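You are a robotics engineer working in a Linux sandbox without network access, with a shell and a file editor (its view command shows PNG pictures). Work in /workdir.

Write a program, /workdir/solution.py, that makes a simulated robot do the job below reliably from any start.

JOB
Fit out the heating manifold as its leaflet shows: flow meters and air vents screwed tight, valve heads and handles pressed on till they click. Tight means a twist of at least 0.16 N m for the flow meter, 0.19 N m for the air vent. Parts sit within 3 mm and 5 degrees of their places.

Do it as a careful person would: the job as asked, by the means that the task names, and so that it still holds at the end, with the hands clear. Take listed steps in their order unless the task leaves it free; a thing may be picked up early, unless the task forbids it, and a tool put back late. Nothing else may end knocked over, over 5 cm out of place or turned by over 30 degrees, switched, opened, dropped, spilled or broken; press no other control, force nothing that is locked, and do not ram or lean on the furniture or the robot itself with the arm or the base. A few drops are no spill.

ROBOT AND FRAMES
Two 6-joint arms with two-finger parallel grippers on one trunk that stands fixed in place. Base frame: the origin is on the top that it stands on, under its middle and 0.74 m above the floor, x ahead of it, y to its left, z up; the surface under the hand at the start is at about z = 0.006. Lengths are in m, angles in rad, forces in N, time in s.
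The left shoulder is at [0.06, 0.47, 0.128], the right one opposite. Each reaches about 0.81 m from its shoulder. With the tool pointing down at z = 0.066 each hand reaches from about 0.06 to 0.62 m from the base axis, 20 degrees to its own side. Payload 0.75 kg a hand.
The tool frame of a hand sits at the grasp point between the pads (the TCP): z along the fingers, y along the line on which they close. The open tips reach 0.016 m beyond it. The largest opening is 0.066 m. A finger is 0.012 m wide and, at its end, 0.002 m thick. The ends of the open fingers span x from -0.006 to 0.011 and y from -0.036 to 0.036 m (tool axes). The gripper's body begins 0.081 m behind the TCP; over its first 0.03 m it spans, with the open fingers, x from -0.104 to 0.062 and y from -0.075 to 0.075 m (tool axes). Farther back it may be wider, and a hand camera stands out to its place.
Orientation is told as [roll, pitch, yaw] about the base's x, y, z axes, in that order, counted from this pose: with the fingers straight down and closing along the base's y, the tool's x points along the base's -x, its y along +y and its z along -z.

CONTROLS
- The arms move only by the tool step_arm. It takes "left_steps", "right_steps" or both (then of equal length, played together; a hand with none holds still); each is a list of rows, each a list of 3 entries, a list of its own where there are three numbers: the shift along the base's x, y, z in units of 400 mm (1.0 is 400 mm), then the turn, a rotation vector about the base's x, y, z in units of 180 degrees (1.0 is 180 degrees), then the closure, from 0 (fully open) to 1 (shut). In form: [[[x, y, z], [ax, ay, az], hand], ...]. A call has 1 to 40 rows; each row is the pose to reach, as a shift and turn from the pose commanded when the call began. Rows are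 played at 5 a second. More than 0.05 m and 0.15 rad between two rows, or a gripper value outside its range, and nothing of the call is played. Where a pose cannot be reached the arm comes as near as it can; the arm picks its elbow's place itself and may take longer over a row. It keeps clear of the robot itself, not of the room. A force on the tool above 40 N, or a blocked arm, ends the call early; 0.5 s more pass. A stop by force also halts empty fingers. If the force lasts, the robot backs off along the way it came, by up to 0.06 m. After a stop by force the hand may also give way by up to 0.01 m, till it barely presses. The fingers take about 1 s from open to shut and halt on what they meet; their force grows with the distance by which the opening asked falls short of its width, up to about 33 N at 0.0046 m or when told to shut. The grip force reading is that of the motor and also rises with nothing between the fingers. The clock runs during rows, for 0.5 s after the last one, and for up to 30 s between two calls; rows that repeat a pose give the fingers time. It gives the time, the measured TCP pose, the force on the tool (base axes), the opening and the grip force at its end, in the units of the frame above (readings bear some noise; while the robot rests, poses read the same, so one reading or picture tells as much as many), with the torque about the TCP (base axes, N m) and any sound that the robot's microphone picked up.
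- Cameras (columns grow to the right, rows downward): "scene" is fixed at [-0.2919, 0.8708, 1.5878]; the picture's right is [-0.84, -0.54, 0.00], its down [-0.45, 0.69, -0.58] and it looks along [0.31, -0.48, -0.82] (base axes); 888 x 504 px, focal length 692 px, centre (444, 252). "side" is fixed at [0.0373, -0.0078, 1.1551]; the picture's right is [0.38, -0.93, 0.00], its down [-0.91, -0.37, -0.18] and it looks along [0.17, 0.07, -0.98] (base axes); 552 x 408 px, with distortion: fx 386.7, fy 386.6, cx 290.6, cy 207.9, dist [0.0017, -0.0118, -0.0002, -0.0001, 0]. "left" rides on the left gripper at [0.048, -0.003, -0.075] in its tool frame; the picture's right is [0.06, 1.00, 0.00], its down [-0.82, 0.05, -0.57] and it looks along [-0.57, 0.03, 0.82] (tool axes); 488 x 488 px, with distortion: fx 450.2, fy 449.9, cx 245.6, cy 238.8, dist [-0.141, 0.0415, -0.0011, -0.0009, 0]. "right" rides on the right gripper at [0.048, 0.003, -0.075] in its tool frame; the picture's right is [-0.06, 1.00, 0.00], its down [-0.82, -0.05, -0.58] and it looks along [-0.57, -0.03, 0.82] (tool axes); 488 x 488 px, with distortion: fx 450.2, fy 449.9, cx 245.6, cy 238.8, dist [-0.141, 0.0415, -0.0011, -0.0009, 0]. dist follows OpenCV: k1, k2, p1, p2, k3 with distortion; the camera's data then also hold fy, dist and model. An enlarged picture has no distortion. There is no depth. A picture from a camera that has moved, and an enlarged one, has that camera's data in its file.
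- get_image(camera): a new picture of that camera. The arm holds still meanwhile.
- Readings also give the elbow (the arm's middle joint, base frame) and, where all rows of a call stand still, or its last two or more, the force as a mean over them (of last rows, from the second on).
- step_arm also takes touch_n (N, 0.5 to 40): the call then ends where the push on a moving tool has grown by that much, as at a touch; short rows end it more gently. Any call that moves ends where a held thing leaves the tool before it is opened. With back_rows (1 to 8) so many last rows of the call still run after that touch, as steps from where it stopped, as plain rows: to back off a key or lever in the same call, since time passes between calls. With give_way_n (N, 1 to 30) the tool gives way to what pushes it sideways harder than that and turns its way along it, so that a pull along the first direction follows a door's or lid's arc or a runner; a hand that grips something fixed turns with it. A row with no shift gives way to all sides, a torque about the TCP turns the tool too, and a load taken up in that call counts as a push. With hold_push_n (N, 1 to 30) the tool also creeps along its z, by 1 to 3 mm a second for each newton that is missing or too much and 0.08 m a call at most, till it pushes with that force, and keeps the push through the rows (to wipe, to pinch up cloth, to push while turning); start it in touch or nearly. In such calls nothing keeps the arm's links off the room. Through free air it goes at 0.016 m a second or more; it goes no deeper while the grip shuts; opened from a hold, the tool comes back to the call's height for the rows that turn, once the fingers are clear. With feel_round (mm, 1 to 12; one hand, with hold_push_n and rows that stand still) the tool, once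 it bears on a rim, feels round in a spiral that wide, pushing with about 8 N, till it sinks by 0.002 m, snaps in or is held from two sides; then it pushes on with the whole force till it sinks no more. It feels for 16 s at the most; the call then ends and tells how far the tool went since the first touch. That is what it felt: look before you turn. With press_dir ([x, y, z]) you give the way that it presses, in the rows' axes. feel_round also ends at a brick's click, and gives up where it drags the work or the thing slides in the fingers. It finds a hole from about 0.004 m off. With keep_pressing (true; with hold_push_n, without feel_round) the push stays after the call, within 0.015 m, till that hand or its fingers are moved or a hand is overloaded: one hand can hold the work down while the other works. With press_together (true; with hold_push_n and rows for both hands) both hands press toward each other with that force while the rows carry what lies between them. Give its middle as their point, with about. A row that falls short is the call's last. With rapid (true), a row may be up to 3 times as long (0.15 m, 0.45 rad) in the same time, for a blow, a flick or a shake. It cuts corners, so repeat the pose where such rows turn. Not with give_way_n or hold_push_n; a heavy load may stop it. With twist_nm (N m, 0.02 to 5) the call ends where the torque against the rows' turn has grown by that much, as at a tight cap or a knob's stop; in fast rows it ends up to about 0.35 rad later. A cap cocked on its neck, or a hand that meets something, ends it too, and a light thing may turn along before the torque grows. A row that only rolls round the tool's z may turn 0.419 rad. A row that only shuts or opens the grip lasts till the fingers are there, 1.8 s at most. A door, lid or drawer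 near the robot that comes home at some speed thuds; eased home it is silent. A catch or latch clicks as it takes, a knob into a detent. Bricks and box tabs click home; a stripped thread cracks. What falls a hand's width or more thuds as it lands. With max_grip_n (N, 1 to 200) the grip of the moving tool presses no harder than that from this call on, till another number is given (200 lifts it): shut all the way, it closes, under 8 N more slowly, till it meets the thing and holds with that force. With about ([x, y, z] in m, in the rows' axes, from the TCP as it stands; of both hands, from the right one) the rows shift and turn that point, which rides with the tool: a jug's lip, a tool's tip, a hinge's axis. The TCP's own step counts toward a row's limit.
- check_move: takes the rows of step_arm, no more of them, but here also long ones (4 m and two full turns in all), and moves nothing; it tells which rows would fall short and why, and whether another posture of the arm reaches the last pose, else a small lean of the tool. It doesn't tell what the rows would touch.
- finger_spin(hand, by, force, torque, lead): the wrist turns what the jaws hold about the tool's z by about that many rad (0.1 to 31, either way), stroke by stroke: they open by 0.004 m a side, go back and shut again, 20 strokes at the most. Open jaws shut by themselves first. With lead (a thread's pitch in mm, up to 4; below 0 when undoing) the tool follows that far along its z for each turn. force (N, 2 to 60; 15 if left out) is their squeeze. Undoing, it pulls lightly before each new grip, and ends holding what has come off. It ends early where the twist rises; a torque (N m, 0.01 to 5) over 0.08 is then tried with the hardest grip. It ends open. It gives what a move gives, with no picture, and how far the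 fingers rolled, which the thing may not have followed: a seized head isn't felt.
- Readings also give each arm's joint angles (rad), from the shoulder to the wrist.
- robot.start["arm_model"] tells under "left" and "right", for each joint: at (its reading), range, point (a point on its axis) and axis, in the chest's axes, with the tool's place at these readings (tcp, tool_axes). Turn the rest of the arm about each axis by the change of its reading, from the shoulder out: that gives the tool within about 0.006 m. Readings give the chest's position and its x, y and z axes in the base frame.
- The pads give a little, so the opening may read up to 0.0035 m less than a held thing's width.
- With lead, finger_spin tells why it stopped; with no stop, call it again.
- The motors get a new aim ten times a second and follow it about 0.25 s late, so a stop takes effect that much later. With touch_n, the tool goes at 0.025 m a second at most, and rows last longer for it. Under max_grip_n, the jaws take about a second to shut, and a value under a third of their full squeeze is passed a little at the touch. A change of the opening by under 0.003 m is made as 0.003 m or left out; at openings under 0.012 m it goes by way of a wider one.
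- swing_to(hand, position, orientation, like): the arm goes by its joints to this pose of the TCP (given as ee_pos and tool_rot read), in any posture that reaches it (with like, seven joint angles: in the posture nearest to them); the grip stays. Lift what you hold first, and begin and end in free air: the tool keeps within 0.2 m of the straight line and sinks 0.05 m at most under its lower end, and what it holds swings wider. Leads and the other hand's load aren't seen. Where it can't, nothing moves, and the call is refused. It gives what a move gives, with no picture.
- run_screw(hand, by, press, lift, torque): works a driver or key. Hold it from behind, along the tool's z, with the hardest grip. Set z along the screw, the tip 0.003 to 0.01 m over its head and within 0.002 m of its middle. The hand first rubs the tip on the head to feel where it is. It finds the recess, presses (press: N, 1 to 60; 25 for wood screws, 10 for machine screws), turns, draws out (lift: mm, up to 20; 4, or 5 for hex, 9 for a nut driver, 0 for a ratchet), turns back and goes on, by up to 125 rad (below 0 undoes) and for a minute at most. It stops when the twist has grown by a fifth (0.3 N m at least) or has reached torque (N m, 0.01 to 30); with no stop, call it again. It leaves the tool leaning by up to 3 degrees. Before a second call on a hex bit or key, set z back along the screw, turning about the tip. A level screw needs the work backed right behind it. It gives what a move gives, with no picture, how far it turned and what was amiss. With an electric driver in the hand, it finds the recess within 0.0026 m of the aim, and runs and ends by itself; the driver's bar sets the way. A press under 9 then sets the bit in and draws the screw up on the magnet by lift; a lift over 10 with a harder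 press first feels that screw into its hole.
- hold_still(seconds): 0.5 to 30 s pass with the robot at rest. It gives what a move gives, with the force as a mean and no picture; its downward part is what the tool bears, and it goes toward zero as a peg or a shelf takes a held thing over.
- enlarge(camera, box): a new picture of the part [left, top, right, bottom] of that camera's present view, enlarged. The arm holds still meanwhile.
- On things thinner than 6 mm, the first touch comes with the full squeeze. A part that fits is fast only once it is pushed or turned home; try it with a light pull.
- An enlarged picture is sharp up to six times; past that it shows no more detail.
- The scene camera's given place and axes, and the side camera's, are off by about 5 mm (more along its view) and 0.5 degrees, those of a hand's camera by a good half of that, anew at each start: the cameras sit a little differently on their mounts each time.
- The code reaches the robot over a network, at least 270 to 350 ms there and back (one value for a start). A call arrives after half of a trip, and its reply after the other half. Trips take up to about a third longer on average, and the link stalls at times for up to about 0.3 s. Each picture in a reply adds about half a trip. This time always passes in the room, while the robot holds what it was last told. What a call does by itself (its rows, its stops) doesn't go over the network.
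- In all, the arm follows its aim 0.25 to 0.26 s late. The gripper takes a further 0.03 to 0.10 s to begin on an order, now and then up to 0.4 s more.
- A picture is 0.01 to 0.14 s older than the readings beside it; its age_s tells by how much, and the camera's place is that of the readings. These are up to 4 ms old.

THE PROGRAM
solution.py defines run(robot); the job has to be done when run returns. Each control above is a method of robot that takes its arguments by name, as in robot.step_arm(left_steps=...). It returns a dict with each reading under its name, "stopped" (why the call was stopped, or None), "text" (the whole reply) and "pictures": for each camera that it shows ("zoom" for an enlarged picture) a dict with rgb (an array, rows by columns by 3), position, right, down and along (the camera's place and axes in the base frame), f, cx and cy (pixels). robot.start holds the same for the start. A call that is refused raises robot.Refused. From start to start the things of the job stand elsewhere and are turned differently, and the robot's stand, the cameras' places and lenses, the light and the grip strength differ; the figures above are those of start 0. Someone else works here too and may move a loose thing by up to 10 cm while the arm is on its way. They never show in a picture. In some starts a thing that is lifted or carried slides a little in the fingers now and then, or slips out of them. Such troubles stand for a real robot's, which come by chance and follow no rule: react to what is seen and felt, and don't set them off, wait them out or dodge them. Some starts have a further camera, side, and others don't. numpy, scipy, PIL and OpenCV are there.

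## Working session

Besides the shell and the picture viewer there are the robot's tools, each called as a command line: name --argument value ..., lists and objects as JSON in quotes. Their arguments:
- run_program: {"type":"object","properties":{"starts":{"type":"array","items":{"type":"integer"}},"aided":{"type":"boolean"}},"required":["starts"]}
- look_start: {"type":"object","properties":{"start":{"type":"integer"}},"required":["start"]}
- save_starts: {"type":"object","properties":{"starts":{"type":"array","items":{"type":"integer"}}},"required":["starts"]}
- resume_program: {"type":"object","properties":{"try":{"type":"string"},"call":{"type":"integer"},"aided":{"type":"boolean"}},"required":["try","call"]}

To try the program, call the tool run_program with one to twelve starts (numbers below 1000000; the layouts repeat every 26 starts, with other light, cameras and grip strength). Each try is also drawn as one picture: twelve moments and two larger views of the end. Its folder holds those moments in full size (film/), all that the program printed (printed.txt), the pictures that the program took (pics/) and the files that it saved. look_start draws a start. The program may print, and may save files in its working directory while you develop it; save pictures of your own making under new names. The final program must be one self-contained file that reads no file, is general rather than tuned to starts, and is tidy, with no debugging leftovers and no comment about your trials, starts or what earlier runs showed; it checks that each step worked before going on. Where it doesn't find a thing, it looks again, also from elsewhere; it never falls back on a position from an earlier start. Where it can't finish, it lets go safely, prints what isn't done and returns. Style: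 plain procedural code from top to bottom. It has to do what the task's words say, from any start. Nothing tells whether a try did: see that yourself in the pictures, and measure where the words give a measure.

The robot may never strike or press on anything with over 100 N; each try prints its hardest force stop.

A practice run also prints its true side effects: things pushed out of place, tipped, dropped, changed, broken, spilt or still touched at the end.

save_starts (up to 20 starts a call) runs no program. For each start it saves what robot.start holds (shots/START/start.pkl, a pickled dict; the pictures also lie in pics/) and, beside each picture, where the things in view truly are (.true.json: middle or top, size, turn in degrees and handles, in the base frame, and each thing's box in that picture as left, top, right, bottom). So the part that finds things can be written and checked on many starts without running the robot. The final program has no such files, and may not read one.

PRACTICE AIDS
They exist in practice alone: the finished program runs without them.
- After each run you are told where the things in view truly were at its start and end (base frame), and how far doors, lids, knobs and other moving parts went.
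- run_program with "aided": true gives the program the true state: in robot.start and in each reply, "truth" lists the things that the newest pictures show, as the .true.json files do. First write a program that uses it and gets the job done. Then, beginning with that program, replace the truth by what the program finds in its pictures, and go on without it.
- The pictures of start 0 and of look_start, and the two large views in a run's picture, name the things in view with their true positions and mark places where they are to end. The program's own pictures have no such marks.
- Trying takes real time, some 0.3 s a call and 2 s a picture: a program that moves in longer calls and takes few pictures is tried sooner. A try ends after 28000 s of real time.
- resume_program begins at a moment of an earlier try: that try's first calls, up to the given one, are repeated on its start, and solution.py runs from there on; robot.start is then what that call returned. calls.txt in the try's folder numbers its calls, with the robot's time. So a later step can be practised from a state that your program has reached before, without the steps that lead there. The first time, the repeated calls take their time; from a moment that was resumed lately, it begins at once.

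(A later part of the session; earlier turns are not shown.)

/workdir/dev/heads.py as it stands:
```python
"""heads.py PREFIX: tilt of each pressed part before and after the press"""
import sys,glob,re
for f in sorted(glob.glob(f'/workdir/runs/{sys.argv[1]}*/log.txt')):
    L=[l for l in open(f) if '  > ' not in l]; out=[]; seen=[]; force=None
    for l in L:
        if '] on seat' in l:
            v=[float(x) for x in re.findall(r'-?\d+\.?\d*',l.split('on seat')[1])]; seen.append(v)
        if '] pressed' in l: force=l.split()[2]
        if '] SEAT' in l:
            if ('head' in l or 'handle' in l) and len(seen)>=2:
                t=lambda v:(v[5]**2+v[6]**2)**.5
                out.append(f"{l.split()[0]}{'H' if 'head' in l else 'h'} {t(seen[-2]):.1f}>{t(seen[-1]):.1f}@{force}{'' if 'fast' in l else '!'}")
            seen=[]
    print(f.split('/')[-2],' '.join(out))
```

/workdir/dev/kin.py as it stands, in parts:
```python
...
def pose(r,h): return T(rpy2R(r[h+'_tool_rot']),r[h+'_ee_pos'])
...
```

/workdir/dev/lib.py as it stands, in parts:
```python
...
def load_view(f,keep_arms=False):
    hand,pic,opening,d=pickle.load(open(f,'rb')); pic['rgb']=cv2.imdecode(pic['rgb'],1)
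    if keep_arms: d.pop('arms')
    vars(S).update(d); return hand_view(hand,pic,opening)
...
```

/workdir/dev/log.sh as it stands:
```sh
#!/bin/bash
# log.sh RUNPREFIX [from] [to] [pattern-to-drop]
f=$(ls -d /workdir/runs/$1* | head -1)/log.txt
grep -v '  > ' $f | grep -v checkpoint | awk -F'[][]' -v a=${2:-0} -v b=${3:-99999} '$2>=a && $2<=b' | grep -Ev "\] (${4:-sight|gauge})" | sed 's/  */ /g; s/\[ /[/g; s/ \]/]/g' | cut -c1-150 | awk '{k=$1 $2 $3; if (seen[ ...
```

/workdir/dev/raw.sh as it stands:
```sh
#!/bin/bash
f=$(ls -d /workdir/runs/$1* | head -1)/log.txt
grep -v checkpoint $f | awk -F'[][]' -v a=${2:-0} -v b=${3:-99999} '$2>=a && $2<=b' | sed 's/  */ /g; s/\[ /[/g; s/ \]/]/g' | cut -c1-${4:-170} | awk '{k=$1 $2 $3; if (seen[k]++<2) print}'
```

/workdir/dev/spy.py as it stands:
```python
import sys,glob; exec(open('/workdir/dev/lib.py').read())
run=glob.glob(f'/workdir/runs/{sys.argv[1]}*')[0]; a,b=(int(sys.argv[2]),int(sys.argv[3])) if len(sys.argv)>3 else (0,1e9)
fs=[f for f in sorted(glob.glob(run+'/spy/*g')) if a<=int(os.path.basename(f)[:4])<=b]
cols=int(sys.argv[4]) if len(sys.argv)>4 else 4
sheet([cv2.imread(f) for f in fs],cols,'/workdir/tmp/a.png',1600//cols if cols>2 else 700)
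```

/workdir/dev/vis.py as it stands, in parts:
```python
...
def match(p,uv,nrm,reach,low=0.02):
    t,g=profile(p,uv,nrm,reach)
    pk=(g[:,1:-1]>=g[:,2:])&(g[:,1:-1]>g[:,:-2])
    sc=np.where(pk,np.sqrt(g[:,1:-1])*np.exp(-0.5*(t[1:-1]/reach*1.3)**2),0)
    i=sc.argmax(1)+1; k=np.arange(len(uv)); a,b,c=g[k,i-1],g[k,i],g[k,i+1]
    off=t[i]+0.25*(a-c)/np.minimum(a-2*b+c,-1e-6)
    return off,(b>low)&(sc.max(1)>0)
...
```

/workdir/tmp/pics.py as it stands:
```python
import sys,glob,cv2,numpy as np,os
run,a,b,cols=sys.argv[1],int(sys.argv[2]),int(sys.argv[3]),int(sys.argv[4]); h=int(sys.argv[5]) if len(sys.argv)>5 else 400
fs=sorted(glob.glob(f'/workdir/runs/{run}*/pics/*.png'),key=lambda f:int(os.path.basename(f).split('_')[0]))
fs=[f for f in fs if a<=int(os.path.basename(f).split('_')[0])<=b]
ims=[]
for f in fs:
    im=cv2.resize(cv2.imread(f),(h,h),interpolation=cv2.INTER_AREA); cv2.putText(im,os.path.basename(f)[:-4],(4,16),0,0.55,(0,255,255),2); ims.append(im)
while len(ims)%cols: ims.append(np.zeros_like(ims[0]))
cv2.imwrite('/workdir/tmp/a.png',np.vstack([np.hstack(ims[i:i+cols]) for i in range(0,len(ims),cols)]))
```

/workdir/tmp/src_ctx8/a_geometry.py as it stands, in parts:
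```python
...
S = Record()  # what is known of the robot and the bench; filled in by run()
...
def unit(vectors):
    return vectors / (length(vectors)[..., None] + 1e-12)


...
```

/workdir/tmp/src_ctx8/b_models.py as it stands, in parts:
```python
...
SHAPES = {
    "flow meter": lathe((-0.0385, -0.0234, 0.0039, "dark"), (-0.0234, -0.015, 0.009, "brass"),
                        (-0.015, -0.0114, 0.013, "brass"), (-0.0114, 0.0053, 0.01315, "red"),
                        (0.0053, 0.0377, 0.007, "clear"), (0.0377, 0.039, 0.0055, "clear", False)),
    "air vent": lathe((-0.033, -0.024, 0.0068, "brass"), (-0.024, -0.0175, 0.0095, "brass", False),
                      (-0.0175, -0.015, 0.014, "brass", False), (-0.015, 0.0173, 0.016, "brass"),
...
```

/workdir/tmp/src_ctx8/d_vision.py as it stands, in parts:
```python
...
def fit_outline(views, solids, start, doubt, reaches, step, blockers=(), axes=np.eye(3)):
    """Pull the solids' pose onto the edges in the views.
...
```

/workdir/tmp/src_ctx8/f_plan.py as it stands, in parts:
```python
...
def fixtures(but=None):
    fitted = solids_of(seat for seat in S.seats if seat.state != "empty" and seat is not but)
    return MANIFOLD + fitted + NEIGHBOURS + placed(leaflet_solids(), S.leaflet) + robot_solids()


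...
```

```bash
cd /workdir && cat > tmp/p8.py <<'E'
import glob,re,sys,numpy as np
num=lambda s:[float(x) for x in re.findall(r'-?\d+\.?\d*(?:e-?\d+)?',s)]
for f in sorted(glob.glob('/workdir/runs/0*/log.txt')):
    run=f.split('/')[-2]
    if run<sys.argv[1]: continue
    L=open(f).read().splitlines(); cur=None
    def flush():
        if cur and abs(cur['p'][0])<60 and abs(cur['p'][1])<180:
            n=cur['n']; tz=n[7]+16*n[13]
            print(run[:3],run[9:].ljust(5),cur['c'].ljust(5),cur['k'][:5],np.array(cur['p'],int),'depth %4.0f'%(cur['p'][2]-tz),'y',n[8:11],'z',n[11:14],'w',n[14],n[15],'|',cur.get('g',''),cur.get('w',''),cur.get('t',''),'|',' '.join(cur['ev']))
    for l in L:
        c=l[1:l.find(']')]; b=l[l.find(']')+2:]
        if b.startswith('pinch'):
            flush(); n=num(b); n=n[:3]+[0]+n[3:]; cur=dict(c=c,k=b[6:],p=n[:3],n=n,ev=[])
        elif b.startswith('choose') or b.startswith('screw') or b.startswith('look afresh'): flush(); cur=None
        elif cur:
            if b.startswith('at grasp'): cur['g']=num(b)
            elif 'max_grip_n' in b and 'w' not in cur: cur['w']=re.search(r'w=([\d.]+)',b).group(1)
            elif b.startswith('tight lift'): cur['t']='tight %s %s'%(num(b)[0],num(b)[-1])
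            elif re.match('lost|laid|jammed|set down|to seat',b): cur['ev'].append(b.split()[0])
    flush()
E
python3 tmp/p8.py 036
```

```text
036 31    67    air v [ -3 -69  29] depth  -10 y [0.0, -1.0, 0.0] z [0.0, 0.0, -1.0] w 0.046 0.06 | [-0.5, -0.0, -1.2] 0.0437  | lost
036 31    164   air v [ -2 -76  28] depth   -8 y [0.0, -1.0, 0.0] z [0.12, 0.0, -0.99] w 0.044 0.064 | [1.0, -0.4, -0.8] 0.0472  | laid
036 33    108   air v [  8 -57  29] depth    5 y [0.0, -1.0, 0.0] z [0.12, 0.0, -0.99] w 0.033 0.04 | [-1.2, 0.1, -2.0] 0.0309 tight 0.9 -1.05 | lost
036 33    135   air v [  6 -59  28] depth    2 y [0.0, -1.0, 0.0] z [0.12, 0.0, -0.99] w 0.033 0.04 | [0.5, 0.3, -0.5] 0.0309 tight 1.7 -1.05 | laid
037 10    67    air v [  -7 -118   28] depth    4 y [0.0, 1.0, 0.0] z [0.12, 0.0, -0.99] w 0.054 0.064 | [-0.4, 0.2, 0.5] 0.0519  | laid
037 11    64    air v [ -8 -20  29] depth  -10 y [0.0, 1.0, 0.0] z [0.0, 0.0, -1.0] w 0.045 0.06 | [0.1, -0.2, -1.6] 0.042  | laid
037 12    67    air v [  2 -69  29] depth    5 y [0.0, 1.0, 0.0] z [0.12, 0.0, -0.99] w 0.056 0.066 | [-1.4, -1.5, -0.6] 0.0531  | laid
037 16    64    air v [   1 -123   28] depth    2 y [0.0, 1.0, 0.0] z [0.12, 0.0, -0.99] w 0.055 0.066 | [-1.7, 2.3, -1.9] 0.0528  | laid
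037 16    91    air v [ 7 32 27] depth    5 y [0.0, 1.0, 0.0] z [0.12, 0.0, -0.99] w 0.055 0.064 | [1.1, 0.1, 1.8] 0.0522  | laid
037 2     64    air v [  3 -28  28] depth    8 y [0.0, 1.0, 0.0] z [0.12, 0.0, -0.99] w 0.048 0.056 | [-0.1, -0.2, -1.5] 0.032 tight 2.7 -1.05 | set
040 57    71    air v [ -3 -69  29] depth   -7 y [0.0, 1.0, 0.0] z [0.12, 0.0, -0.99] w 0.046 0.06 | [-1.7, 1.4, -3.8] 0.043  | laid
040 59    83    air v [  8 -57  28] depth    5 y [0.0, -1.0, 0.0] z [0.12, 0.0, -0.99] w 0.032 0.04 | [0.5, 0.6, -0.1] 0.0313 tight 1.7 -1.05 | lost
040 59    110   air v [  7 -35  27] depth    2 y [0.0, -1.0, 0.0] z [0.12, 0.0, -0.99] w 0.032 0.04 |    | 
040 59    114   air v [  5 -35  28] depth    8 y [0.0, 1.0, 0.0] z [0.12, 0.0, -0.99] w 0.032 0.04 |    | 
040 59    117   air v [  4 -34  28] depth    2 y [0.0, 1.0, 0.0] z [0.12, 0.0, -0.99] w 0.032 0.04 | [-1.0, 1.5, -4.8] 0.0307 tight 0.6 -1.05 | lost
046 2004  64    air v [  3 -28  28] depth   11 y [0.0, 1.0, 0.0] z [0.12, 0.0, -0.99] w 0.049 0.056 | [-0.5, 0.3, -1.0] 0.0301 tight 1.6 -1.05 | set
046 3000  83    air v [  -7 -118   28] depth    2 y [0.0, -1.0, 0.0] z [0.0, 0.0, -1.0] w 0.054 0.064 | [0.9, 1.4, -2.6] 0.0522  | laid
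046 3001  80    air v [ -8 -20  29] depth  -10 y [0.0, 1.0, 0.0] z [0.0, 0.0, -1.0] w 0.046 0.06 | [-0.1, 0.8, 0.9] 0.0472  | laid
046 3002  64    air v [  2 -69  29] depth    5 y [0.0, 1.0, 0.0] z [0.12, 0.0, -0.99] w 0.055 0.066 | [0.1, 0.7, -0.8] 0.0529  | laid
046 3006  70    air v [   1 -123   30] depth    8 y [0.0, 1.0, 0.0] z [0.12, 0.0, -0.99] w 0.055 0.066 | [-0.4, 0.4, -0.5] 0.0517  | lost
046 3006  150   air v [ 7 32 27] depth    5 y [0.0, 1.0, 0.0] z [0.12, 0.0, -0.99] w 0.055 0.064 | [0.1, 1.5, -7.4]   | 
046 3006  165   air v [ 7 32 28] depth    2 y [0.0, -1.0, 0.0] z [0.12, 0.0, -0.99] w 0.052 0.064 | [-2.5, 1.5, -5.9] 0.0489  | lost
046 3006  665   air v [ 3 22 28] depth   -4 y [0.0, 1.0, 0.0] z [0.12, 0.0, -0.99] w 0.051 0.064 | [1.4, 1.2, -3.3] 0.0472  | lost
046 3006  685   air v [-1 27 29] depth   -2 y [0.0, 1.0, 0.0] z [0.12, 0.0, -0.99] w 0.034 0.044 | [1.3, 0.9, -2.1] 0.0301 tight 1.2 1.05 | lost
046 3006  710   air v [ 4 26 28] depth   -1 y [0.0, 1.0, 0.0] z [0.12, 0.0, -0.99] w 0.031 0.04 | [0.9, 1.1, -1.7] 0.0307 tight 2.1 1.05 | lost
046 3006  732   air v [20 33 28] depth   -4 y [0.0, 1.0, 0.0] z [0.3, 0.0, -0.96] w 0.031 0.04 | [-1.5, -0.3, -2.6] 0.0293 tight 2.3 1.05 | lost
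```

```bash
cd /workdir && python3 dev/spy.py 046_start3006 70 200 4 && cp tmp/a.png tmp/b.png && python3 dev/spy.py 046_start3006 665 760 4; dev/raw.sh 046_start3006 689 707 150
```

```text
[689] > get_image {'camera': 'right'} {'taken': ''} pic 77
[689] close 0.67 252 2.19 13.9 [0.8 0.1 -0.] [0.3 -1.6 -0.5]
[690] > step_arm {'right_steps': 1} p=[-0.9 28. 102.9] F=[-1.3, -1.7, 0.3] T=[-0.06, -0.03, 0.0] w=0.044 ff=0.0 
[691] > step_arm {'right_steps': 8, 'touch_n': 10} p=[3.4 28.4 61.2] F=[0.7, 1.6, 1.6] T=[-0.04, 0.08, 0.09] w=0.044 ff=0.1 
[692] > step_arm {'right_steps': 1} p=[4.4 27.5 59.1] F=[0.3, 1.0, 1.6] T=[-0.04, 0.05, 0.09] w=0.044 ff=0.1 
[693] > step_arm {'right_steps': 1} p=[2.7 27.1 57.8] F=[-4.5, -7.5, -0.7] T=[0.04, 0.0, -0.02] w=0.044 ff=0.1 
[694] > step_arm {'right_steps': 1} p=[3.2 30. 58.9] F=[3.4, 4.8, -0.8] T=[-0.08, 0.03, 0.02] w=0.044 ff=0.0 
[695] > step_arm {'right_steps': 1} p=[1.3 28.3 57.2] F=[1.8, 3.5, -0.2] T=[0.0, -0.05, -0.07] w=0.044 ff=0.0 
[696] > step_arm {'right_steps': 2} p=[1.1 28. 54.1] F=[0.1, 0.9, 1.1] T=[-0.05, 0.01, -0.05] w=0.044 ff=0.1 
[697] > step_arm {'right_steps': 5, 'touch_n': 8} p=[3.3 29.2 48.6] F=[0.9, 1.1, 1.6] T=[-0.06, 0.0, 0.04] w=0.044 ff=0.0 
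[697] at grasp [1.3 0.9 -2.1]
[698] > step_arm {'right_steps': 1, 'max_grip_n': 200} p=[4. 29.1 48.4] F=[0.6, 2.0, 5.5] T=[-0.15, 0.03, 0.06] w=0.0301 ff=33.0 
[698] tight lift 1.2 [5. 12. 5. -5. 12. 94.] 1.05
[699] > step_arm {'right_steps': 1} p=[4.1 29.9 49.2] F=[-6.2, -8.6, 1.3] T=[0.07, 0.03, -0.03] w=0.0295 ff=32.9 
[700] > step_arm {'right_steps': 5, 'touch_n': 12} p=[9. 38.9 50.9] F=[-6.3, -9.8, -1.4] T=[0.03, -0.06, -0.02] w=0.0293 ff=32.9 
[701] > step_arm {'right_steps': 1} p=[8.9 40.9 52.3] F=[-6.6, -9.9, -1.6] T=[0.03, -0.07, 0.04] w=0.0293 ff=33.1 
[702] > step_arm {'right_steps': 1} p=[9.5 42.2 61.4] F=[-1.6, -1.9, -1.2] T=[-0.05, 0.01, -0.06] w=0.0293 ff=32.2 
[703] > step_arm {'right_steps': 14, 'touch_n': 22} p=[7. 38.3 98.3] F=[-4.4, -8.6, -1.6] T=[0.04, -0.02, -0.03] w=0.0 ff=23.7 STOPPED stopped in row 
[704] > swing_to {'hand': 'right'} p=[6.9 37.8 100.] F=[-4.4, -7.7, -1.8] T=[0.07, -0.02, 0.02] w=0.0 ff=24.1 
[704] early touch 43.7
[705] > step_arm {'right_steps': 1} p=[6.9 37.8 103.6] F=[-4.8, -9.3, -2.1] T=[0.05, -0.07, -0.03] w=0.0 ff=24.1 
[706] > step_arm {'right_steps': 9, 'touch_n': 22} p=[-0.9 41.7 140.1] F=[3.9, 7.1, 1.8] T=[-0.03, 0.08, -0.04] w=0.0 ff=23.8 
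[706] lost []
[707] > step_arm {'right_steps': 16} p=[11.6 24.8 242.1] F=[6.4, 8.2, 2.8] T=[-0.06, -0.06, 0.08] w=0.0 ff=24.1 
```

View /workdir/tmp/a.png

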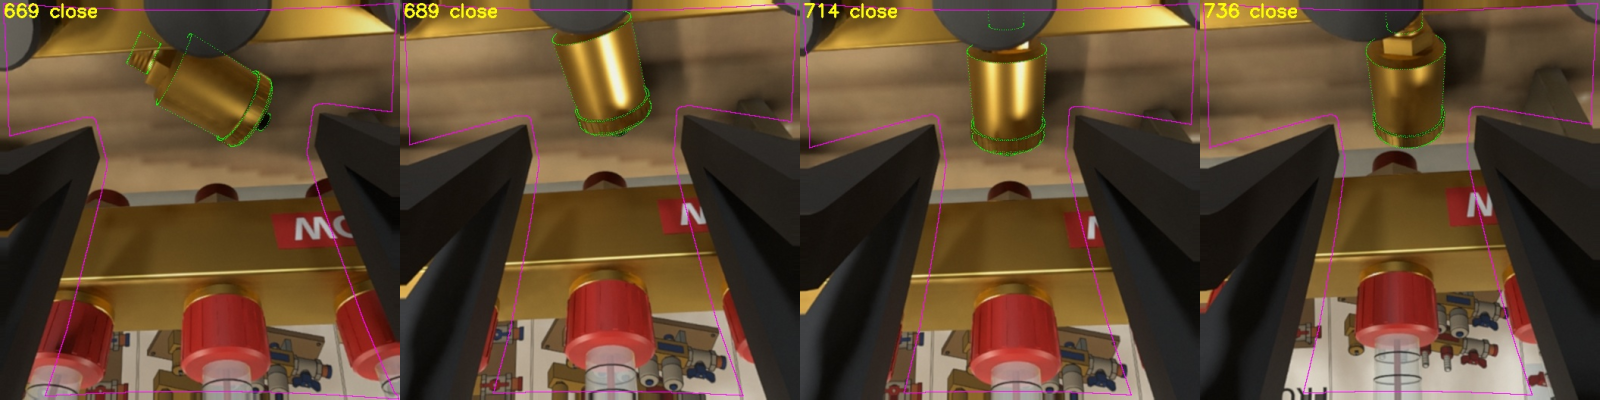

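```bash
cd /workdir && dev/raw.sh 046_start3006 155 190 140 | grep -v "swing\|later"; dev/log.sh 046_start2003 60 2400 'sight|gauge|pressed|early|found|twist|in hand|close|at grasp|above|touch|felt|rests|on seat|top|after|later|screw|to seat' | cut -c1-130 | awk 'NR<=14 || NR%6==0' | head -60
```

```text
[155] > get_image {'camera': 'right'} {'taken': ''} pic 33
[155] close 0.42 311 2.61 17.7 [0.7 0.2 0.6] [0.7 -0.4 1.4]
[156] > step_arm {'right_steps': 1} p=[0.8 33.9 84.4] F=[1.8, 2.8, 0.9] T=[-0.06, -0.01, -0.05] w=0.0636 ff=0.1 
[157] > step_arm {'right_steps': 7, 'touch_n': 10} p=[2.7 36.7 50.6] F=[0.9, 1.3, 1.0] T=[-0.01, 0.07, -0.02] w=0.0636 ff=0.1 
[158] > step_arm {'right_steps': 1} p=[7.1 31.9 44.3] F=[4.6, 9.6, -1.1] T=[-0.04, 0.06, 0.04] w=0.0636 ff=0.1 
[159] > step_arm {'right_steps': 1} p=[6.5 30.9 48.1] F=[2.4, 4.6, -1.7] T=[-0.04, 0.03, -0.02] w=0.0636 ff=0.1 
[160] > step_arm {'right_steps': 1} p=[6.1 32.1 50.5] F=[1.7, 4.2, -2.6] T=[-0.01, -0.04, -0.06] w=0.0636 ff=0.1 
[161] > step_arm {'right_steps': 1} p=[4.2 33. 51.5] F=[-0.4, -0.4, -2.0] T=[0.01, -0.07, -0.05] w=0.0636 ff=0.1 
[162] > step_arm {'right_steps': 2} p=[4.3 33.6 51.1] F=[2.7, 4.0, 0.5] T=[0.03, -0.04, -0.05] w=0.0636 ff=0.1 
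[163] > step_arm {'right_steps': 6, 'touch_n': 8} p=[5. 34.8 46.2] F=[-1.3, -1.6, 1.2] T=[-0.01, -0.01, -0.06] w=0.0636 ff=0.0 
[163] at grasp [0.1 1.5 -7.4]
[164] > step_arm {'right_steps': 1} p=[5. 34.8 46.] F=[-0.6, -0.8, 1.7] T=[0.0, -0.03, -0.07] w=0.0636 ff=0.1 
[165] > step_arm {'right_steps': 10} p=[-2.2 31.4 92.3] F=[0.3, 1.1, -3.4] T=[0.03, 0.0, -0.02] w=0.0636 ff=0.1 
[165] pinch air vent [7. 32. 28.] right 2.19 [6. 34. 42.] [0. -1. 0. 0.12 0. -0.99] 0.052 0.064
[166] > step_arm {'right_steps': 34} p=[-0.5 34.3 95.8] F=[-4.8, -8.4, -0.6] T=[0.02, 0.03, -0.07] w=0.0636 ff=0.0 
[167] > hold_still {'seconds': 0.5} p=[-0.4 34.4 95.3] F=[-3.7, -7.6, -0.7] T=[0.0, 0.05, -0.03] w=0.0636 ff=0.0 
[168] > get_image {'camera': 'right'} {'taken': ''} pic 34
[168] close 0.57 223 2.68 13.7 [-0.5 -0.8 0.3] [-2.5 1.5 -2.8]
[169] > step_arm {'right_steps': 1} p=[0.3 35. 92.8] F=[-5.0, -8.2, -1.5] T=[-0.06, 0.03, -0.01] w=0.0636 ff=0.1 
[170] > step_arm {'right_steps': 7, 'touch_n': 10} p=[3.3 37.2 52.6] F=[-4.7, -8.1, -0.4] T=[0.06, -0.07, 0.06] w=0.0636 ff=0.0 
[171] > step_arm {'right_steps': 1} p=[3. 36.3 51.5] F=[3.9, 9.6, -0.2] T=[0.03, -0.04, 0.07] w=0.0637 ff=0.7 
[172] > step_arm {'right_steps': 1} p=[2.3 35.5 51.8] F=[1.1, 7.1, -1.0] T=[-0.01, -0.16, 0.18] w=0.0638 ff=0.0 
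[173] > step_arm {'right_steps': 1} p=[2.1 35.4 51.5] F=[1.7, 7.4, -1.1] T=[-0.03, -0.07, 0.17] w=0.0637 ff=0.1 
[174] > step_arm {'right_steps': 1} p=[2.2 35. 51.5] F=[-3.1, 0.8, -2.5] T=[-0.06, -0.08, 0.25] w=0.0638 ff=0.3 
[175] > step_arm {'right_steps': 1} p=[2.5 35.2 51.3] F=[0.9, 5.3, -0.7] T=[0.04, -0.01, 0.19] w=0.0637 ff=0.5 
[176] > step_arm {'right_steps': 7, 'touch_n': 8} p=[2.7 35.5 50.3] F=[1.5, 3.0, 0.5] T=[0.02, 0.02, 0.01] w=0.0636 ff=0.0 STOPPED stopped i
[177] early touch 7.7
[178] > step_arm {'right_steps': 1} p=[2.6 33.9 47.7] F=[0.5, 8.7, 1.4] T=[0.06, -0.18, 0.25] w=0.0636 ff=0.0 
[179] > step_arm {'right_steps': 3, 'touch_n': 8} p=[2.3 34.1 48.8] F=[0.9, 2.6, 1.1] T=[-0.03, -0.06, 0.05] w=0.0636 ff=0.0 STOPPED stopped
[180] early touch 7.3
[181] > step_arm {'right_steps': 1} p=[2.4 32.9 48.7] F=[-1.4, 2.0, -1.3] T=[-0.1, -0.12, 0.1] w=0.0634 ff=0.1 
[182] > step_arm {'right_steps': 3, 'touch_n': 8} p=[2.3 34. 48.2] F=[2.7, 5.8, 1.7] T=[-0.05, 0.01, -0.03] w=0.0636 ff=0.0 STOPPED stopped 
[183] at grasp [-2.5 1.5 -5.9]
[184] > step_arm {'right_steps': 1, 'max_grip_n': 200} p=[2.6 32.1 49.5] F=[2.0, 5.1, -1.0] T=[0.01, -0.05, 0.03] w=0.0489 ff=32.1 
[185] > step_arm {'right_steps': 1} p=[2.5 30.4 49.7] F=[-0.7, 0.8, -2.8] T=[0.04, -0.05, 0.03] w=0.0489 ff=33.0 
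[186] > step_arm {'right_steps': 11, 'touch_n': 22} p=[3.8 26.8 74.7] F=[-0.9, -1.6, -2.2] T=[0.06, 0.03, 0.07] w=0.0069 ff=0.1 STOPPED stop
[187] early touch 37.7
[188] > step_arm {'right_steps': 1} p=[11.1 21.7 73.8] F=[3.5, 6.4, -0.8] T=[0.06, 0.02, 0.05] w=0.0 ff=25.0 
[189] > step_arm {'right_steps': 8, 'touch_n': 22} p=[0.9 27.7 114.1] F=[-4.3, -6.9, -2.0] T=[0.04, 0.0, -0.04] w=0.0 ff=25.3 
[189] lost []
[190] > step_arm {'right_steps': 9} p=[-18.9 16.5 244.] F=[3.5, 8.5, 2.3] T=[0.05, 0.06, -0.07] w=0.0 ff=25.1 
[64] leaflet [0.176 0.01] 0.0
[200] pinch air vent [39. -185. 16.] right 2.58 [39. -184. 41.] [0.98 0.17 0. -0.05 0.29 -0.96] 0.043 0.056
[216] lay by [-140. -160. 16.] [0.5 -0.87 0.] 6.08
[224] laid [-0.5 -0.3 -0.1]
[396] pinch air vent [134. -55. 17.] left 2.73 [120. -52. 29.] [0. -1. 0. 0.12 0. -0.99] 0.059 0.066
[413] lay by [-20. 420. 16.] [0.87 -0.5 0.] 5.94
[421] laid [0.4 -0.4 -0.2]
[757] choose flow meter [-31. -357. 13.] [-0.57 -0.82 -0.02] right 0.0266 [1.309 1. 0.003 0.012] pick 1.64 seat 1.53 total 3.17 44
[836] SEAT flow meter fast
[1005] choose flow meter [-133. -60. 12.] [0.02 1. 0.01] left 0.0266 [1.178 1. 0.004 0.012] pick 1.28 seat 1.83 total 3.11 24
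[1088] SEAT flow meter fast
[1256] choose flow meter [-250. -55. 12.] [-0.55 -0.83 0.] left 0.0266 [2.094 1. -0.001 0.012] pick 1.5 seat -9 total 1.86 1
[1272] lay by [100. 320. 13.] [-0.5 -0.87 0.] 5.57
[1280] laid [1. -0.1 -1.1]
[1748] unsure valve head [-176. 268. 23.]
[1879] SEAT flow meter fast
[2129] SEAT valve head fast
[2218] choose valve head [-20. 239. 20.] [0.51 0.86 0.] left 0.04 [0.654 1. 0.003 0.002] pick 1.83 seat 1.92 total 3.75 43
[2385] SEAT valve head fast
```

```bash
cd /workdir && grep "found\|afresh\|unsure" runs/046_start2003/log.txt | sed 's/  */ /g; s/\[ /[/g' | cut -c1-110 | head -50; cat src/h_parts.py
```

```text
[64] found valve head [-7. 256. 20.] [0.97 -0.23 0.01] 2.05 0.77 101
[64] found valve head [125. 111. 21.] [-0.71 0.7 -0. ] 1.96 0.77 72
[64] found valve head [-188. 45. 20.] [-0.11 -0.99 0.02] 1.8 0.75 96
[64] found air vent [39. -185. 16.] [-0.99 -0.16 0.04] 2.32 0.61 70
[64] found air vent [134. -55. 17.] [0.09 -1. 0.02] 1.82 0.67 63
[64] found blue handle [-5. 326. 8.] [0.56 0.83 -0.02] 1.71 0.58 30
[64] found flow meter [-133. -60. 12.] [0.02 1. 0.01] 1.54 0.75 51
[64] found flow meter [-31. -357. 13.] [-0.57 -0.82 -0.02] 1.3 0.75 28
[64] found flow meter [-250. -55. 12.] [-0.55 -0.83 0. ] 1.45 0.83 25
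[64] found air vent [-155. -313. 23.] [-0.35 -0.83 -0.44] 0.04 0.55 21
[67] found valve head [-163. 273. 19.] [-0.99 0.14 -0.02] 1.56 0.77 16
[67] found red handle [-269. 240. 8.] [1. 0.07 0. ] 2.35 0.69 7
[1713] look afresh
[1716] found valve head [125. 111. 20.] [-0.73 0.69 -0.01] 1.91 0.69 19
[1716] found air vent [-21. 418. 17.] [0.88 -0.47 0.02] 2.25 0.62 14
[1716] found blue handle [-5. 326. 8.] [0.55 0.83 -0.03] 2.63 0.79 8
[1722] found valve head [-8. 256. 20.] [0.98 -0.19 0.04] 1.49 0.82 22
[1722] found valve head [-176. 268. 23.] [-0.93 -0.19 -0.32] 0.18 0.59 12
[1726] found flow meter [-168. -338. 13.] [-0.59 -0.81 -0. ] 1.41 0.65 13
[1729] found air vent [-143. -157. 18.] [0.45 -0.89 -0.03] 2.2 0.61 17
[1729] found valve head [-188. 45. 20.] [-0.11 -0.99 0. ] 1.37 0.85 21
[1744] found flow meter [-381. 195. 32.] [-0.72 -0.37 -0.59] 1.09 0.54 9
[1748] found red handle [-269. 238. 8.] [1. 0.05 0. ] 1.43 0.69 17
[1748] unsure valve head [-176. 268. 23.]
[1751] found valve head [-166. 267. 20.] [-1. 0.02 -0. ] 2.25 0.78 22
[1751] unsure flow meter [-381. 195. 32.]
# ---------------------------------------------------------------- making out the parts

# Mean and spread of log(red / green), log(blue / green) and log(green), each against the bench's.
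TINTS = {"bench": ((0, 0, -0.1), (0.05, 0.06, 0.22)), "shadow": ((0, -0.03, -0.6), (0.07, 0.1, 0.35)),
         "wood": ((0.27, -0.3, 0.1), (0.08, 0.13, 0.5)), "brass": ((0.3, -0.95, -0.1), (0.12, 0.35, 0.5)),
         "red": ((1.1, -0.05, -0.7), (0.35, 0.15, 0.5)), "blue": ((-0.55, 0.55, -0.3), (0.25, 0.2, 0.4)),
         "white": ((0.03, 0.02, 0.5), (0.06, 0.08, 0.22)), "grey": ((0.02, 0.06, 0.25), (0.06, 0.08, 0.22)),
         "dark": ((0, 0, -0.9), (0.15, 0.2, 0.4)), "clear": ((0.05, 0.05, 0.1), (0.1, 0.1, 0.25))}
KEY_TINT = {"flow meter": "red", "air vent": "brass", "valve head": "white", "red handle": "red", "blue handle": "blue"}
SURE = 0.55  # the share of a part's outline that has to lie on edges for its pose to be trusted
LYING_HEIGHT = {"flow meter": 0.013, "air vent": 0.0165, "valve head": 0.02, "red handle": 0.008, "blue handle": 0.008}


def spot_leaflet():
    """The leaflet's pose: where its white face stands out most from what lies round it."""
    up, t = unit(LEAFLET_SLOPE), np.linspace(0.02, 0.98, 24)[:, None]
    sides = [((t - 0.5) * 0.42 * Y, up), (t * LEAFLET_SLOPE / 2 - 0.21 * Y, Y), (t * LEAFLET_SLOPE / 2 + 0.21 * Y, -Y)]
    best = np.array([0.15, 0.03, 0])
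    for step, counts in ((0.008, (12, 16, 3)), (0.002, (4, 4, 4))):
        tries = best + step * np.array(list(product(*(range(-n, n + 1) for n in counts)))) * [1, 1, 4]
        poses, score = frame(about(2, tries[:, 2]), tries * [1, 1, 0]), 0
        for view, sign in product(S.views, (1, -1)):
            points = np.vstack([edge + sign * (0.002 + step / 2) * inward for edge, inward in sides])
            pixels = project(view, points @ np.swapaxes(poses[:, :3, :3], 1, 2) + poses[:, None, :3, 3])
            white = np.where(is_free(view, pixels), sample(view.tone.min(2), pixels), np.nan)
            if sign < 0:
                score = score + np.nansum(np.clip(inside - white, -0.1, 0.1), 1)
            inside = white
        best = tries[score.argmax()]
    return poses[score.argmax()]


def weigh_tints(view):
    """Add to the view, at half size, the odds of each pixel's showing each of the parts' tints."""
    cells, eye = S.cells[S.cells[:, 2] < 0.02] * [1, 1, 0], view.pose[:3, 3]
    rgb = cv2.resize(view.rgb.astype(np.float32), None, fx=0.5, fy=0.5, interpolation=cv2.INTER_AREA) + 6
    pixels = project(view, cells)
    pixels = pixels[is_free(view, pixels) & ~hidden(fixtures(), eye, cells)]
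    samples = S.arms[view.hand].bench_tints
    if len(pixels) > 12:
        samples.append(np.log(np.median(sample(rgb, pixels[None] / 2)[0], 0)))
    bench = np.median(samples, 0) if samples else np.log([125, 123, 115])
    bench += samples[-1][1] - bench[1] if len(pixels) > 12 else 0
    r, g, b = np.moveaxis(np.log(rgb) - bench, -1, 0)
    tint = np.dstack([r - g, b - g, g]).astype(np.float32)
    chance = {name: (1 + (((tint - np.float32(mean)) / np.float32(spread)) ** 2).sum(2) / 8) ** -5.5 / np.prod(spread)
              for name, (mean, spread) in TINTS.items()}
    ground = 0.5 * chance["bench"] + 0.2 * chance["shadow"] + 0.3 * chance["wood"] + 0.1
    view.open = (view.free & ~paint(view, [corners_of(s) for s in fixtures()[2:] if s.half], 2))[::2, ::2]
    view.odds = np.array([np.clip(np.log((chance[name] + 0.1) / ground), -2, 3) * view.open
                          for name in TINTS], np.float16)


def drawn(view, solids):
    """Sample pixels (at half size) that the solids cover, the tint meant for each, and the area each stands for."""
    eye, corners = view.pose[:3, 3], np.vstack([corners_of(s) for s in solids])
    depth = (corners.mean(0) - eye) @ view.pose[:3, 2]
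    stride = max(round(0.002 * view.f / max(depth, 0.05) / 2), 1)
    extent = np.clip(project(view, corners) / 2, 0, np.array(view.open.shape[::-1]) - 1).astype(int)
    pixels = np.stack(np.meshgrid(*map(np.arange, extent.min(0), extent.max(0), (stride, stride))), -1).reshape(-1, 2)
    entries = np.array([ray_entry(s, eye, rays_through(view, 2 * pixels + 0.5)) for s in solids])
    hit = np.isfinite(entries).any(0)
    tints = np.array([list(TINTS).index(s.colour) for s in solids])[entries.argmin(0)]
    return pixels[hit], tints[hit], (2 * stride * depth / view.f) ** 2


def likeness(view, kind, pose):
    """The odds summed over the area (cm2) where the part would show, and that area."""
    pixels, tints, area = drawn(view, placed(SHAPES[kind], pose))
    u, v = pixels.T
    return np.array([view.odds[tints, v, u].sum(dtype=float), view.open[v, u].sum()]) * area * 1e4


def ground_under(point):
    return max([0.0] + [2 * s.half for s in MANIFOLD[:2] if distance_to(s, point * [1, 1, 0]) < 0.001])


def resting_poses(kind, point, leans):
    """The ways in which the part may rest with its middle over point and its axis at these angles to the bench."""
    corners, poses = np.vstack([corners_of(s) for s in SHAPES[kind]]), []
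    for lean in leans:
        tilted = turn((np.pi / 2 + lean) * X)
        middle = (*point[:2], ground_under(point) - (corners @ tilted.T)[:, 2].min())
        count = 24 if abs(lean) < 1.5 or is_handle(kind) else 1
        poses += [frame(turn(yaw * Z) @ tilted, middle) for yaw in np.arange(count) * 2 * np.pi / count]
    return poses


def slide_tints(view, kind, pose, span=0.03):
    """Slide the part, keeping its height, to where the tints suit it best; gives that pose."""
    pixels, tints, _ = drawn(view, placed(SHAPES[kind], pose))
    reach = span * view.f / length(pose[:3, 3] - view.pose[:3, 3]) / 2
    steps = np.unique(np.round(np.linspace(-reach, reach, 15)).astype(int))
    moves = np.array(list(product(steps, steps)))
    u, v = np.moveaxis(np.clip(pixels + moves[:, None], 0, np.array(view.open.shape[::-1]) - 1), -1, 0)
    odds = view.odds[tints, v, u].sum(1, dtype=float)
    middle = drop_onto(view, project(view, pose[:3, 3]) + 2 * moves[odds.argmax()], pose[2, 3])
    return frame(pose[:3, :3], middle)


def blobs(view, tint):
    """Where patches of this tint lie that no known part accounts for, and their areas (cm2)."""
    known = paint(view, [corners_of(s) for s in part_solids()], 5)[::2, ::2]
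    odds = view.odds[list(TINTS).index(tint)]
    mask = cv2.morphologyEx(((odds > 1.5) & ~known).astype(np.uint8), cv2.MORPH_OPEN, np.ones((3, 3)))
    _, _, stats, middles = cv2.connectedComponentsWithStats(mask)
    points = drop_onto(view, 2 * middles[1:] + 0.5, 0.018)
    areas = stats[1:, 4] * (2 * (points - view.pose[:3, 3]) @ view.pose[:3, 2] / view.f) ** 2 * 1e4
    return [(point, area) for point, area in zip(points, areas)
            if 1.2 < area < 60 and length(S.cells - point).min() < 0.03]


def views_of(point, views, most=4):
    """The views that show the point best."""
    def worth(view):
        ring = project(view, point + 0.025 * np.vstack([np.eye(3), -np.eye(3), np.zeros(3)]))
        u, v = np.clip(ring / 2, 0, np.array(view.open.shape[::-1]) - 1).astype(int).T
        return view.open[v, u].mean() ** 2 / length(point - view.pose[:3, 3])
    return [view for view in sorted(views, key=worth)[::-1][:most] if worth(view) > 0.4]


def fit_part(kind, pose, views, reaches=(6, 4, 3, 2)):
    """Fit a part's pose to the views; adds how well its tints suit them, and its merit among fits and among kinds."""
    propped = 0.15 < abs(pose[2, 2]) < 0.97
    height, lean = (0.006, 0.12) if propped and len(views) > 1 else (0.0015, 0.04)
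    doubt = (0.006, 0.006, height, lean, lean, 0.15)
    fit = fit_outline(views, SHAPES[kind], pose, doubt, reaches, 0.002, fixtures())
    odds, area = sum(likeness(view, kind, fit.pose) for view in views)
    fit.kind, fit.odds, fit.area = kind, odds / (area + 1), area
    fit.merit = fit.share * fit.count ** 0.3 * (2 + fit.odds) * (0.9 if propped else 1)
    fit.cover, fit.sure = odds / len(views) * fit.share, fit.share > SURE and (len(views) > 1 or not propped)
    return fit


def refit_part(kind, pose, views):
    """The best fit of a part that lies somewhere near this pose, either way round."""
    starts, shifts = [pose], 1.3 * np.array(list(product(STEPS, STEPS, [0])))
    for yaw in (0, np.pi):
        turned = shift(pose[:3, 3]) @ frame(about(2, yaw + np.linspace(-0.3, 0.3, 9))) @ frame(pose[:3, :3])
        starts += likely_poses(views[0], SHAPES[kind], turned, shifts, fixtures(), 7 - 3 * (yaw > 0))
    fits = [fit_part(kind, start, views, CLOSE_REACHES) for start in starts]
    return max(fits, key=lambda fit: fit.merit * (1 if angle_between(fit.pose[:3, 2], pose[:3, 2]) < 1 else 0.95))


def identify(point, tint, views):
    """The part that best accounts for a patch of tint at point: lying or standing, else propped on something."""
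    views, found = views_of(point, views), []
    for leans in [(0, -np.pi / 2, np.pi / 2), (-0.35, 0.35), (-0.7, 0.7), (-1.05, 1.05)][:2 * len(views)]:
        fits = []
        for kind in (kind for kind in SHAPES if KEY_TINT[kind] == tint):
            poses = [slide_tints(views[0], kind, pose) for pose in resting_poses(kind, point, leans)]
            poses.sort(key=lambda pose: -sum(likeness(view, kind, pose)[0] for view in views))
            fits += [fit_part(kind, pose, views) for pose in poses[:5]]
        best = max(fits, key=lambda fit: fit.cover)
        found.append(refit_part(best.kind, best.pose, views))
        if found[-1].share > SURE + 0.05:
            break
    return max(found, key=lambda fit: fit.merit, default=None)


def convincing(fit):
    return (fit.share > (0.35 if fit.odds > 0.8 else 0.55) and fit.odds > -0.3
            and fit.area > (4 if is_handle(fit.kind) else 8))


def strike_off(part):
    S.parts = [other for other in S.parts if other is not part]


def notice(views):
    """Add the loose parts that these new views show for the first time."""
    for view in S.views:
        if not hasattr(view, "odds"):
            weigh_tints(view)
    seeds = [(area / length(point - view.pose[:3, 3]), tint, point)
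             for view in views for tint in set(KEY_TINT.values()) for point, area in blobs(view, tint)]
    tried = []
    for _, tint, point in sorted(seeds, key=lambda seed: -seed[0]):
        if (all(distance_to(s, point) > 0.012 for s in part_solids())
                and all(t != tint or length(p - point) > 0.015 for t, p in tried)):
            tried.append((tint, point))
            fit = identify(point, tint, S.views)
            if fit and convincing(fit) and all(length(p.pose[:3, 3] - fit.pose[:3, 3]) > 0.018 for p in S.parts):
                note('found', fit.kind, np.round(fit.pose[:3, 3] * 1000), np.round(fit.pose[:3, 2], 2), round(fit.odds, 2), round(fit.share, 2), round(fit.area))
                S.parts.append(Record(kind=fit.kind, pose=fit.pose, sure=fit.sure, failures=0))
```

```bash
cd /workdir && python3 dev/heads.py 046 | cut -c1-200 | tail -45; cat > tmp/q4.py <<'E'
exec(open('/workdir/dev/lib.py').read())
import collections,random
res=collections.defaultdict(list); random.seed(1)
def note(*a,**k): pass
for run in ('046_start2002','046_start2003','046_start3002','046_start3004','046_start3007','046_start3003','046_start3006','046_start3005'):
    fs=sorted(glob.glob(f'/workdir/runs/{run}/views/*.pkl'))[22:]; random.shuffle(fs); n=0
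    for f in fs:
        v=load_view(f)
        if S.arms[v.hand].held or v.pose[2,3]<0.25: continue
        n+=1
        if n>22: break
        for seat in S.seats:
            if seat.state=='loose' or unit(v.pose[:3,3]-seat.pose[:3,3])[2]<0.6: continue
            fit=fit_outline([v],SHAPES[seat.kind],seat.pose,[0.002]*3+[0.03]*3,(5,3,2,2),0.0015,fixtures(seat))
            if fit.count>120: res[seat.kind,seat.state].append(fit.share)
for k in sorted(res): print(k,len(res[k]),np.round(np.percentile(res[k],[0,5,25,50,75,95,100]),2))
E
python3 tmp/q4.py
```

```text
046_start2002 [823]H 2.6>2.0@26 [886]H 1.3>1.1@26 [949]H 1.6>0.8@26 [1016]H 2.4>1.9@26 [1098]h 1.4>1.6@23 [1183]h 1.9>1.3@23
046_start2003 [2129]H 2.7>0.8@23 [2191]H 3.3>2.8@17 [2276]H 2.5>1.4@20 [2385]H 1.0>1.6@32 [2512]h 1.3>2.2@23 [2596]h 1.4>2.4@26
046_start2004 [739]H 1.7>0.9@23 [815]H 2.5>0.9@23 [877]H 3.0>2.0@20 [968]H 0.9>1.3@23 [1045]h 2.5>1.8@23 [1124]h 2.1>1.6@26
046_start2006 [680]H 1.6>0.8@23 [739]H 3.3>1.1@20 [796]H 2.9>0.5@20 [856]H 1.0>1.6@23 [946]h 1.0>1.3@26 [1051]h 0.4>0.9@23
046_start3000 [725]H 2.4>0.8@23 [805]H 2.3>0.5@23 [888]H 0.4>1.6@26 [951]H 0.9>1.1@26 [1061]h 1.8>1.8@29 [1167]h 1.3>1.3@26
046_start3001 [760]H 1.1>0.4@23 [863]H 9.6>9.6@23 [944]H 1.9>0.8@23 [1041]H 1.6>1.1@20 [1146]h 1.2>1.9@23 [1256]h 0.3>0.7@23
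046_start3002 [762]H 1.7>0.7@26 [825]H 2.9>0.9@23 [896]H 2.5>1.4@23 [1012]H 1.1>0.9@23 [1103]h 1.2>1.2@23 [1215]h 0.4>0.8@20
046_start3003 
046_start3004 [894]H 2.5>0.7@23 [958]H 2.0>1.2@23 [1030]H 2.2>0.8@26 [1135]H 0.8>0.9@23 [1217]h 2.1>1.1@20 [1323]h 1.8>0.8@26
046_start3005 [776]H 3.3>1.2@26 [879]H 5.0>0.6@20 [946]H 2.3>0.9@26 [1057]H 1.4>1.0@23 [1135]h 1.9>2.2@23 [1245]h 1.4>2.2@23
046_start3006 
046_start3007 [806]H 0.8>1.0@23 [866]H 2.4>0.3@20 [932]H 1.9>0.7@23 [1018]H 2.9>1.1@23 [1142]h 1.6>1.3@26 [1220]h 0.7>1.2@26
('air vent', 'empty') 36 [0.01 0.04 0.07 0.1  0.16 0.22 0.26]
('air vent', 'fast') 15 [0.64 0.65 0.66 0.69 0.7  0.73 0.77]
('blue handle', 'empty') 19 [0.18 0.19 0.21 0.24 0.29 0.37 0.38]
('flow meter', 'empty') 25 [0.07 0.08 0.16 0.19 0.22 0.27 0.58]
('flow meter', 'fast') 91 [0.66 0.71 0.76 0.8  0.85 0.89 0.95]
('red handle', 'empty') 23 [0.12 0.15 0.22 0.25 0.28 0.33 0.35]
('red handle', 'fast') 5 [0.7  0.71 0.71 0.78 0.8  0.83 0.84]
('valve head', 'empty') 144 [0.07 0.1  0.14 0.18 0.21 0.32 0.53]
('valve head', 'fast') 62 [0.65 0.69 0.71 0.73 0.76 0.79 0.81]
```

```bash
cd /workdir && ls runs/044_start2002/pics/*.png | awk -F/ '{print $4}' | sort -n | tail -42 | tr '\n' ' '; cat tmp/p6.py; python3 - <<'E'
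import cv2,glob,numpy as np
fs=sorted(glob.glob('/workdir/runs/044_start2002/film/*')); print([f.split('/')[-1] for f in fs])
E
```

```text
1041_left.png 1045_left.png 1052_left.png 1062_left.png 1065_left.png 1069_left.png 1077_left.png 1081_left.png 1088_right.png 1109_left.png 1119_left.png 1124_left.png 1128_left.png 1136_left.png 1140_left.png 1147_left.png 1170_left.png 1180_left.png 1183_left.png 1187_left.png 1199_left.png 1203_left.png 1210_left.png 1233_left.png 1243_left.png 1246_left.png 1258_left.png 1268_left.png 1272_left.png 1276_left.png 1288_left.png 1292_left.png 1298_left.png 1316_left.png 1326_left.png 1329_left.png 1343_left.png 1353_left.png 1356_left.png 1360_left.png 1368_left.png 1374_left.png import glob,re,numpy as np
rows=[]
num=lambda s:np.array([float(x) for x in s.split()])
for run in sorted(glob.glob('/workdir/runs/03[89]*')+glob.glob('/workdir/runs/04[023]*')):
    ev=[];seen=None
    for l in open(run+'/log.txt'):
        if '] pressed' in l:
            b=re.findall(r'\[([^\]]*)\]',l); 
            if len(b)>=4: ev.append((int(l.split()[2]),num(b[1]),num(b[2]),num(b[3].replace(',',' '))))
        elif '] on seat' in l:
            b=re.findall(r'\[([^\]]*)\]',l); seen=num(b[2])
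        elif '] SEAT' in l:
            if ev and 'head' in l and len(ev)>2:
                rows.append((np.hypot(*seen[:2]),np.hypot(*ev[0][1][:2]),max(np.hypot(*e[2]) for e in ev),max(np.hypot(*e[3][:2]) for e in ev),np.hypot(*ev[-3][1][:2]),np.hypot(*ev[-1][1][:2]),len(ev),ev[-1][0]))
            ev=[]
rows=np.array(rows); np.set_printoptions(precision=1,suppress=True,linewidth=200)
print(len(rows),'tilt, miss0, aside, F, miss-3, miss end, n, force')
print(rows[np.argsort(-rows[:,2])[:22]]); print(rows[np.argsort(-rows[:,0])[:6]])
['00_0s.png', '01_46s.png', '02_104s.png', '03_210s.png', '04_336s.png', '05_525s.png', '06_801s.png', '07_999s.png', '08_1238s.png', '09_1525s.png', '10_1978s.png', '11_2400s.png']
```

```bash
cd /workdir && python3 tmp/pics.py 044_start2002 1077 1147 4 400
```

```text
(no output)
```

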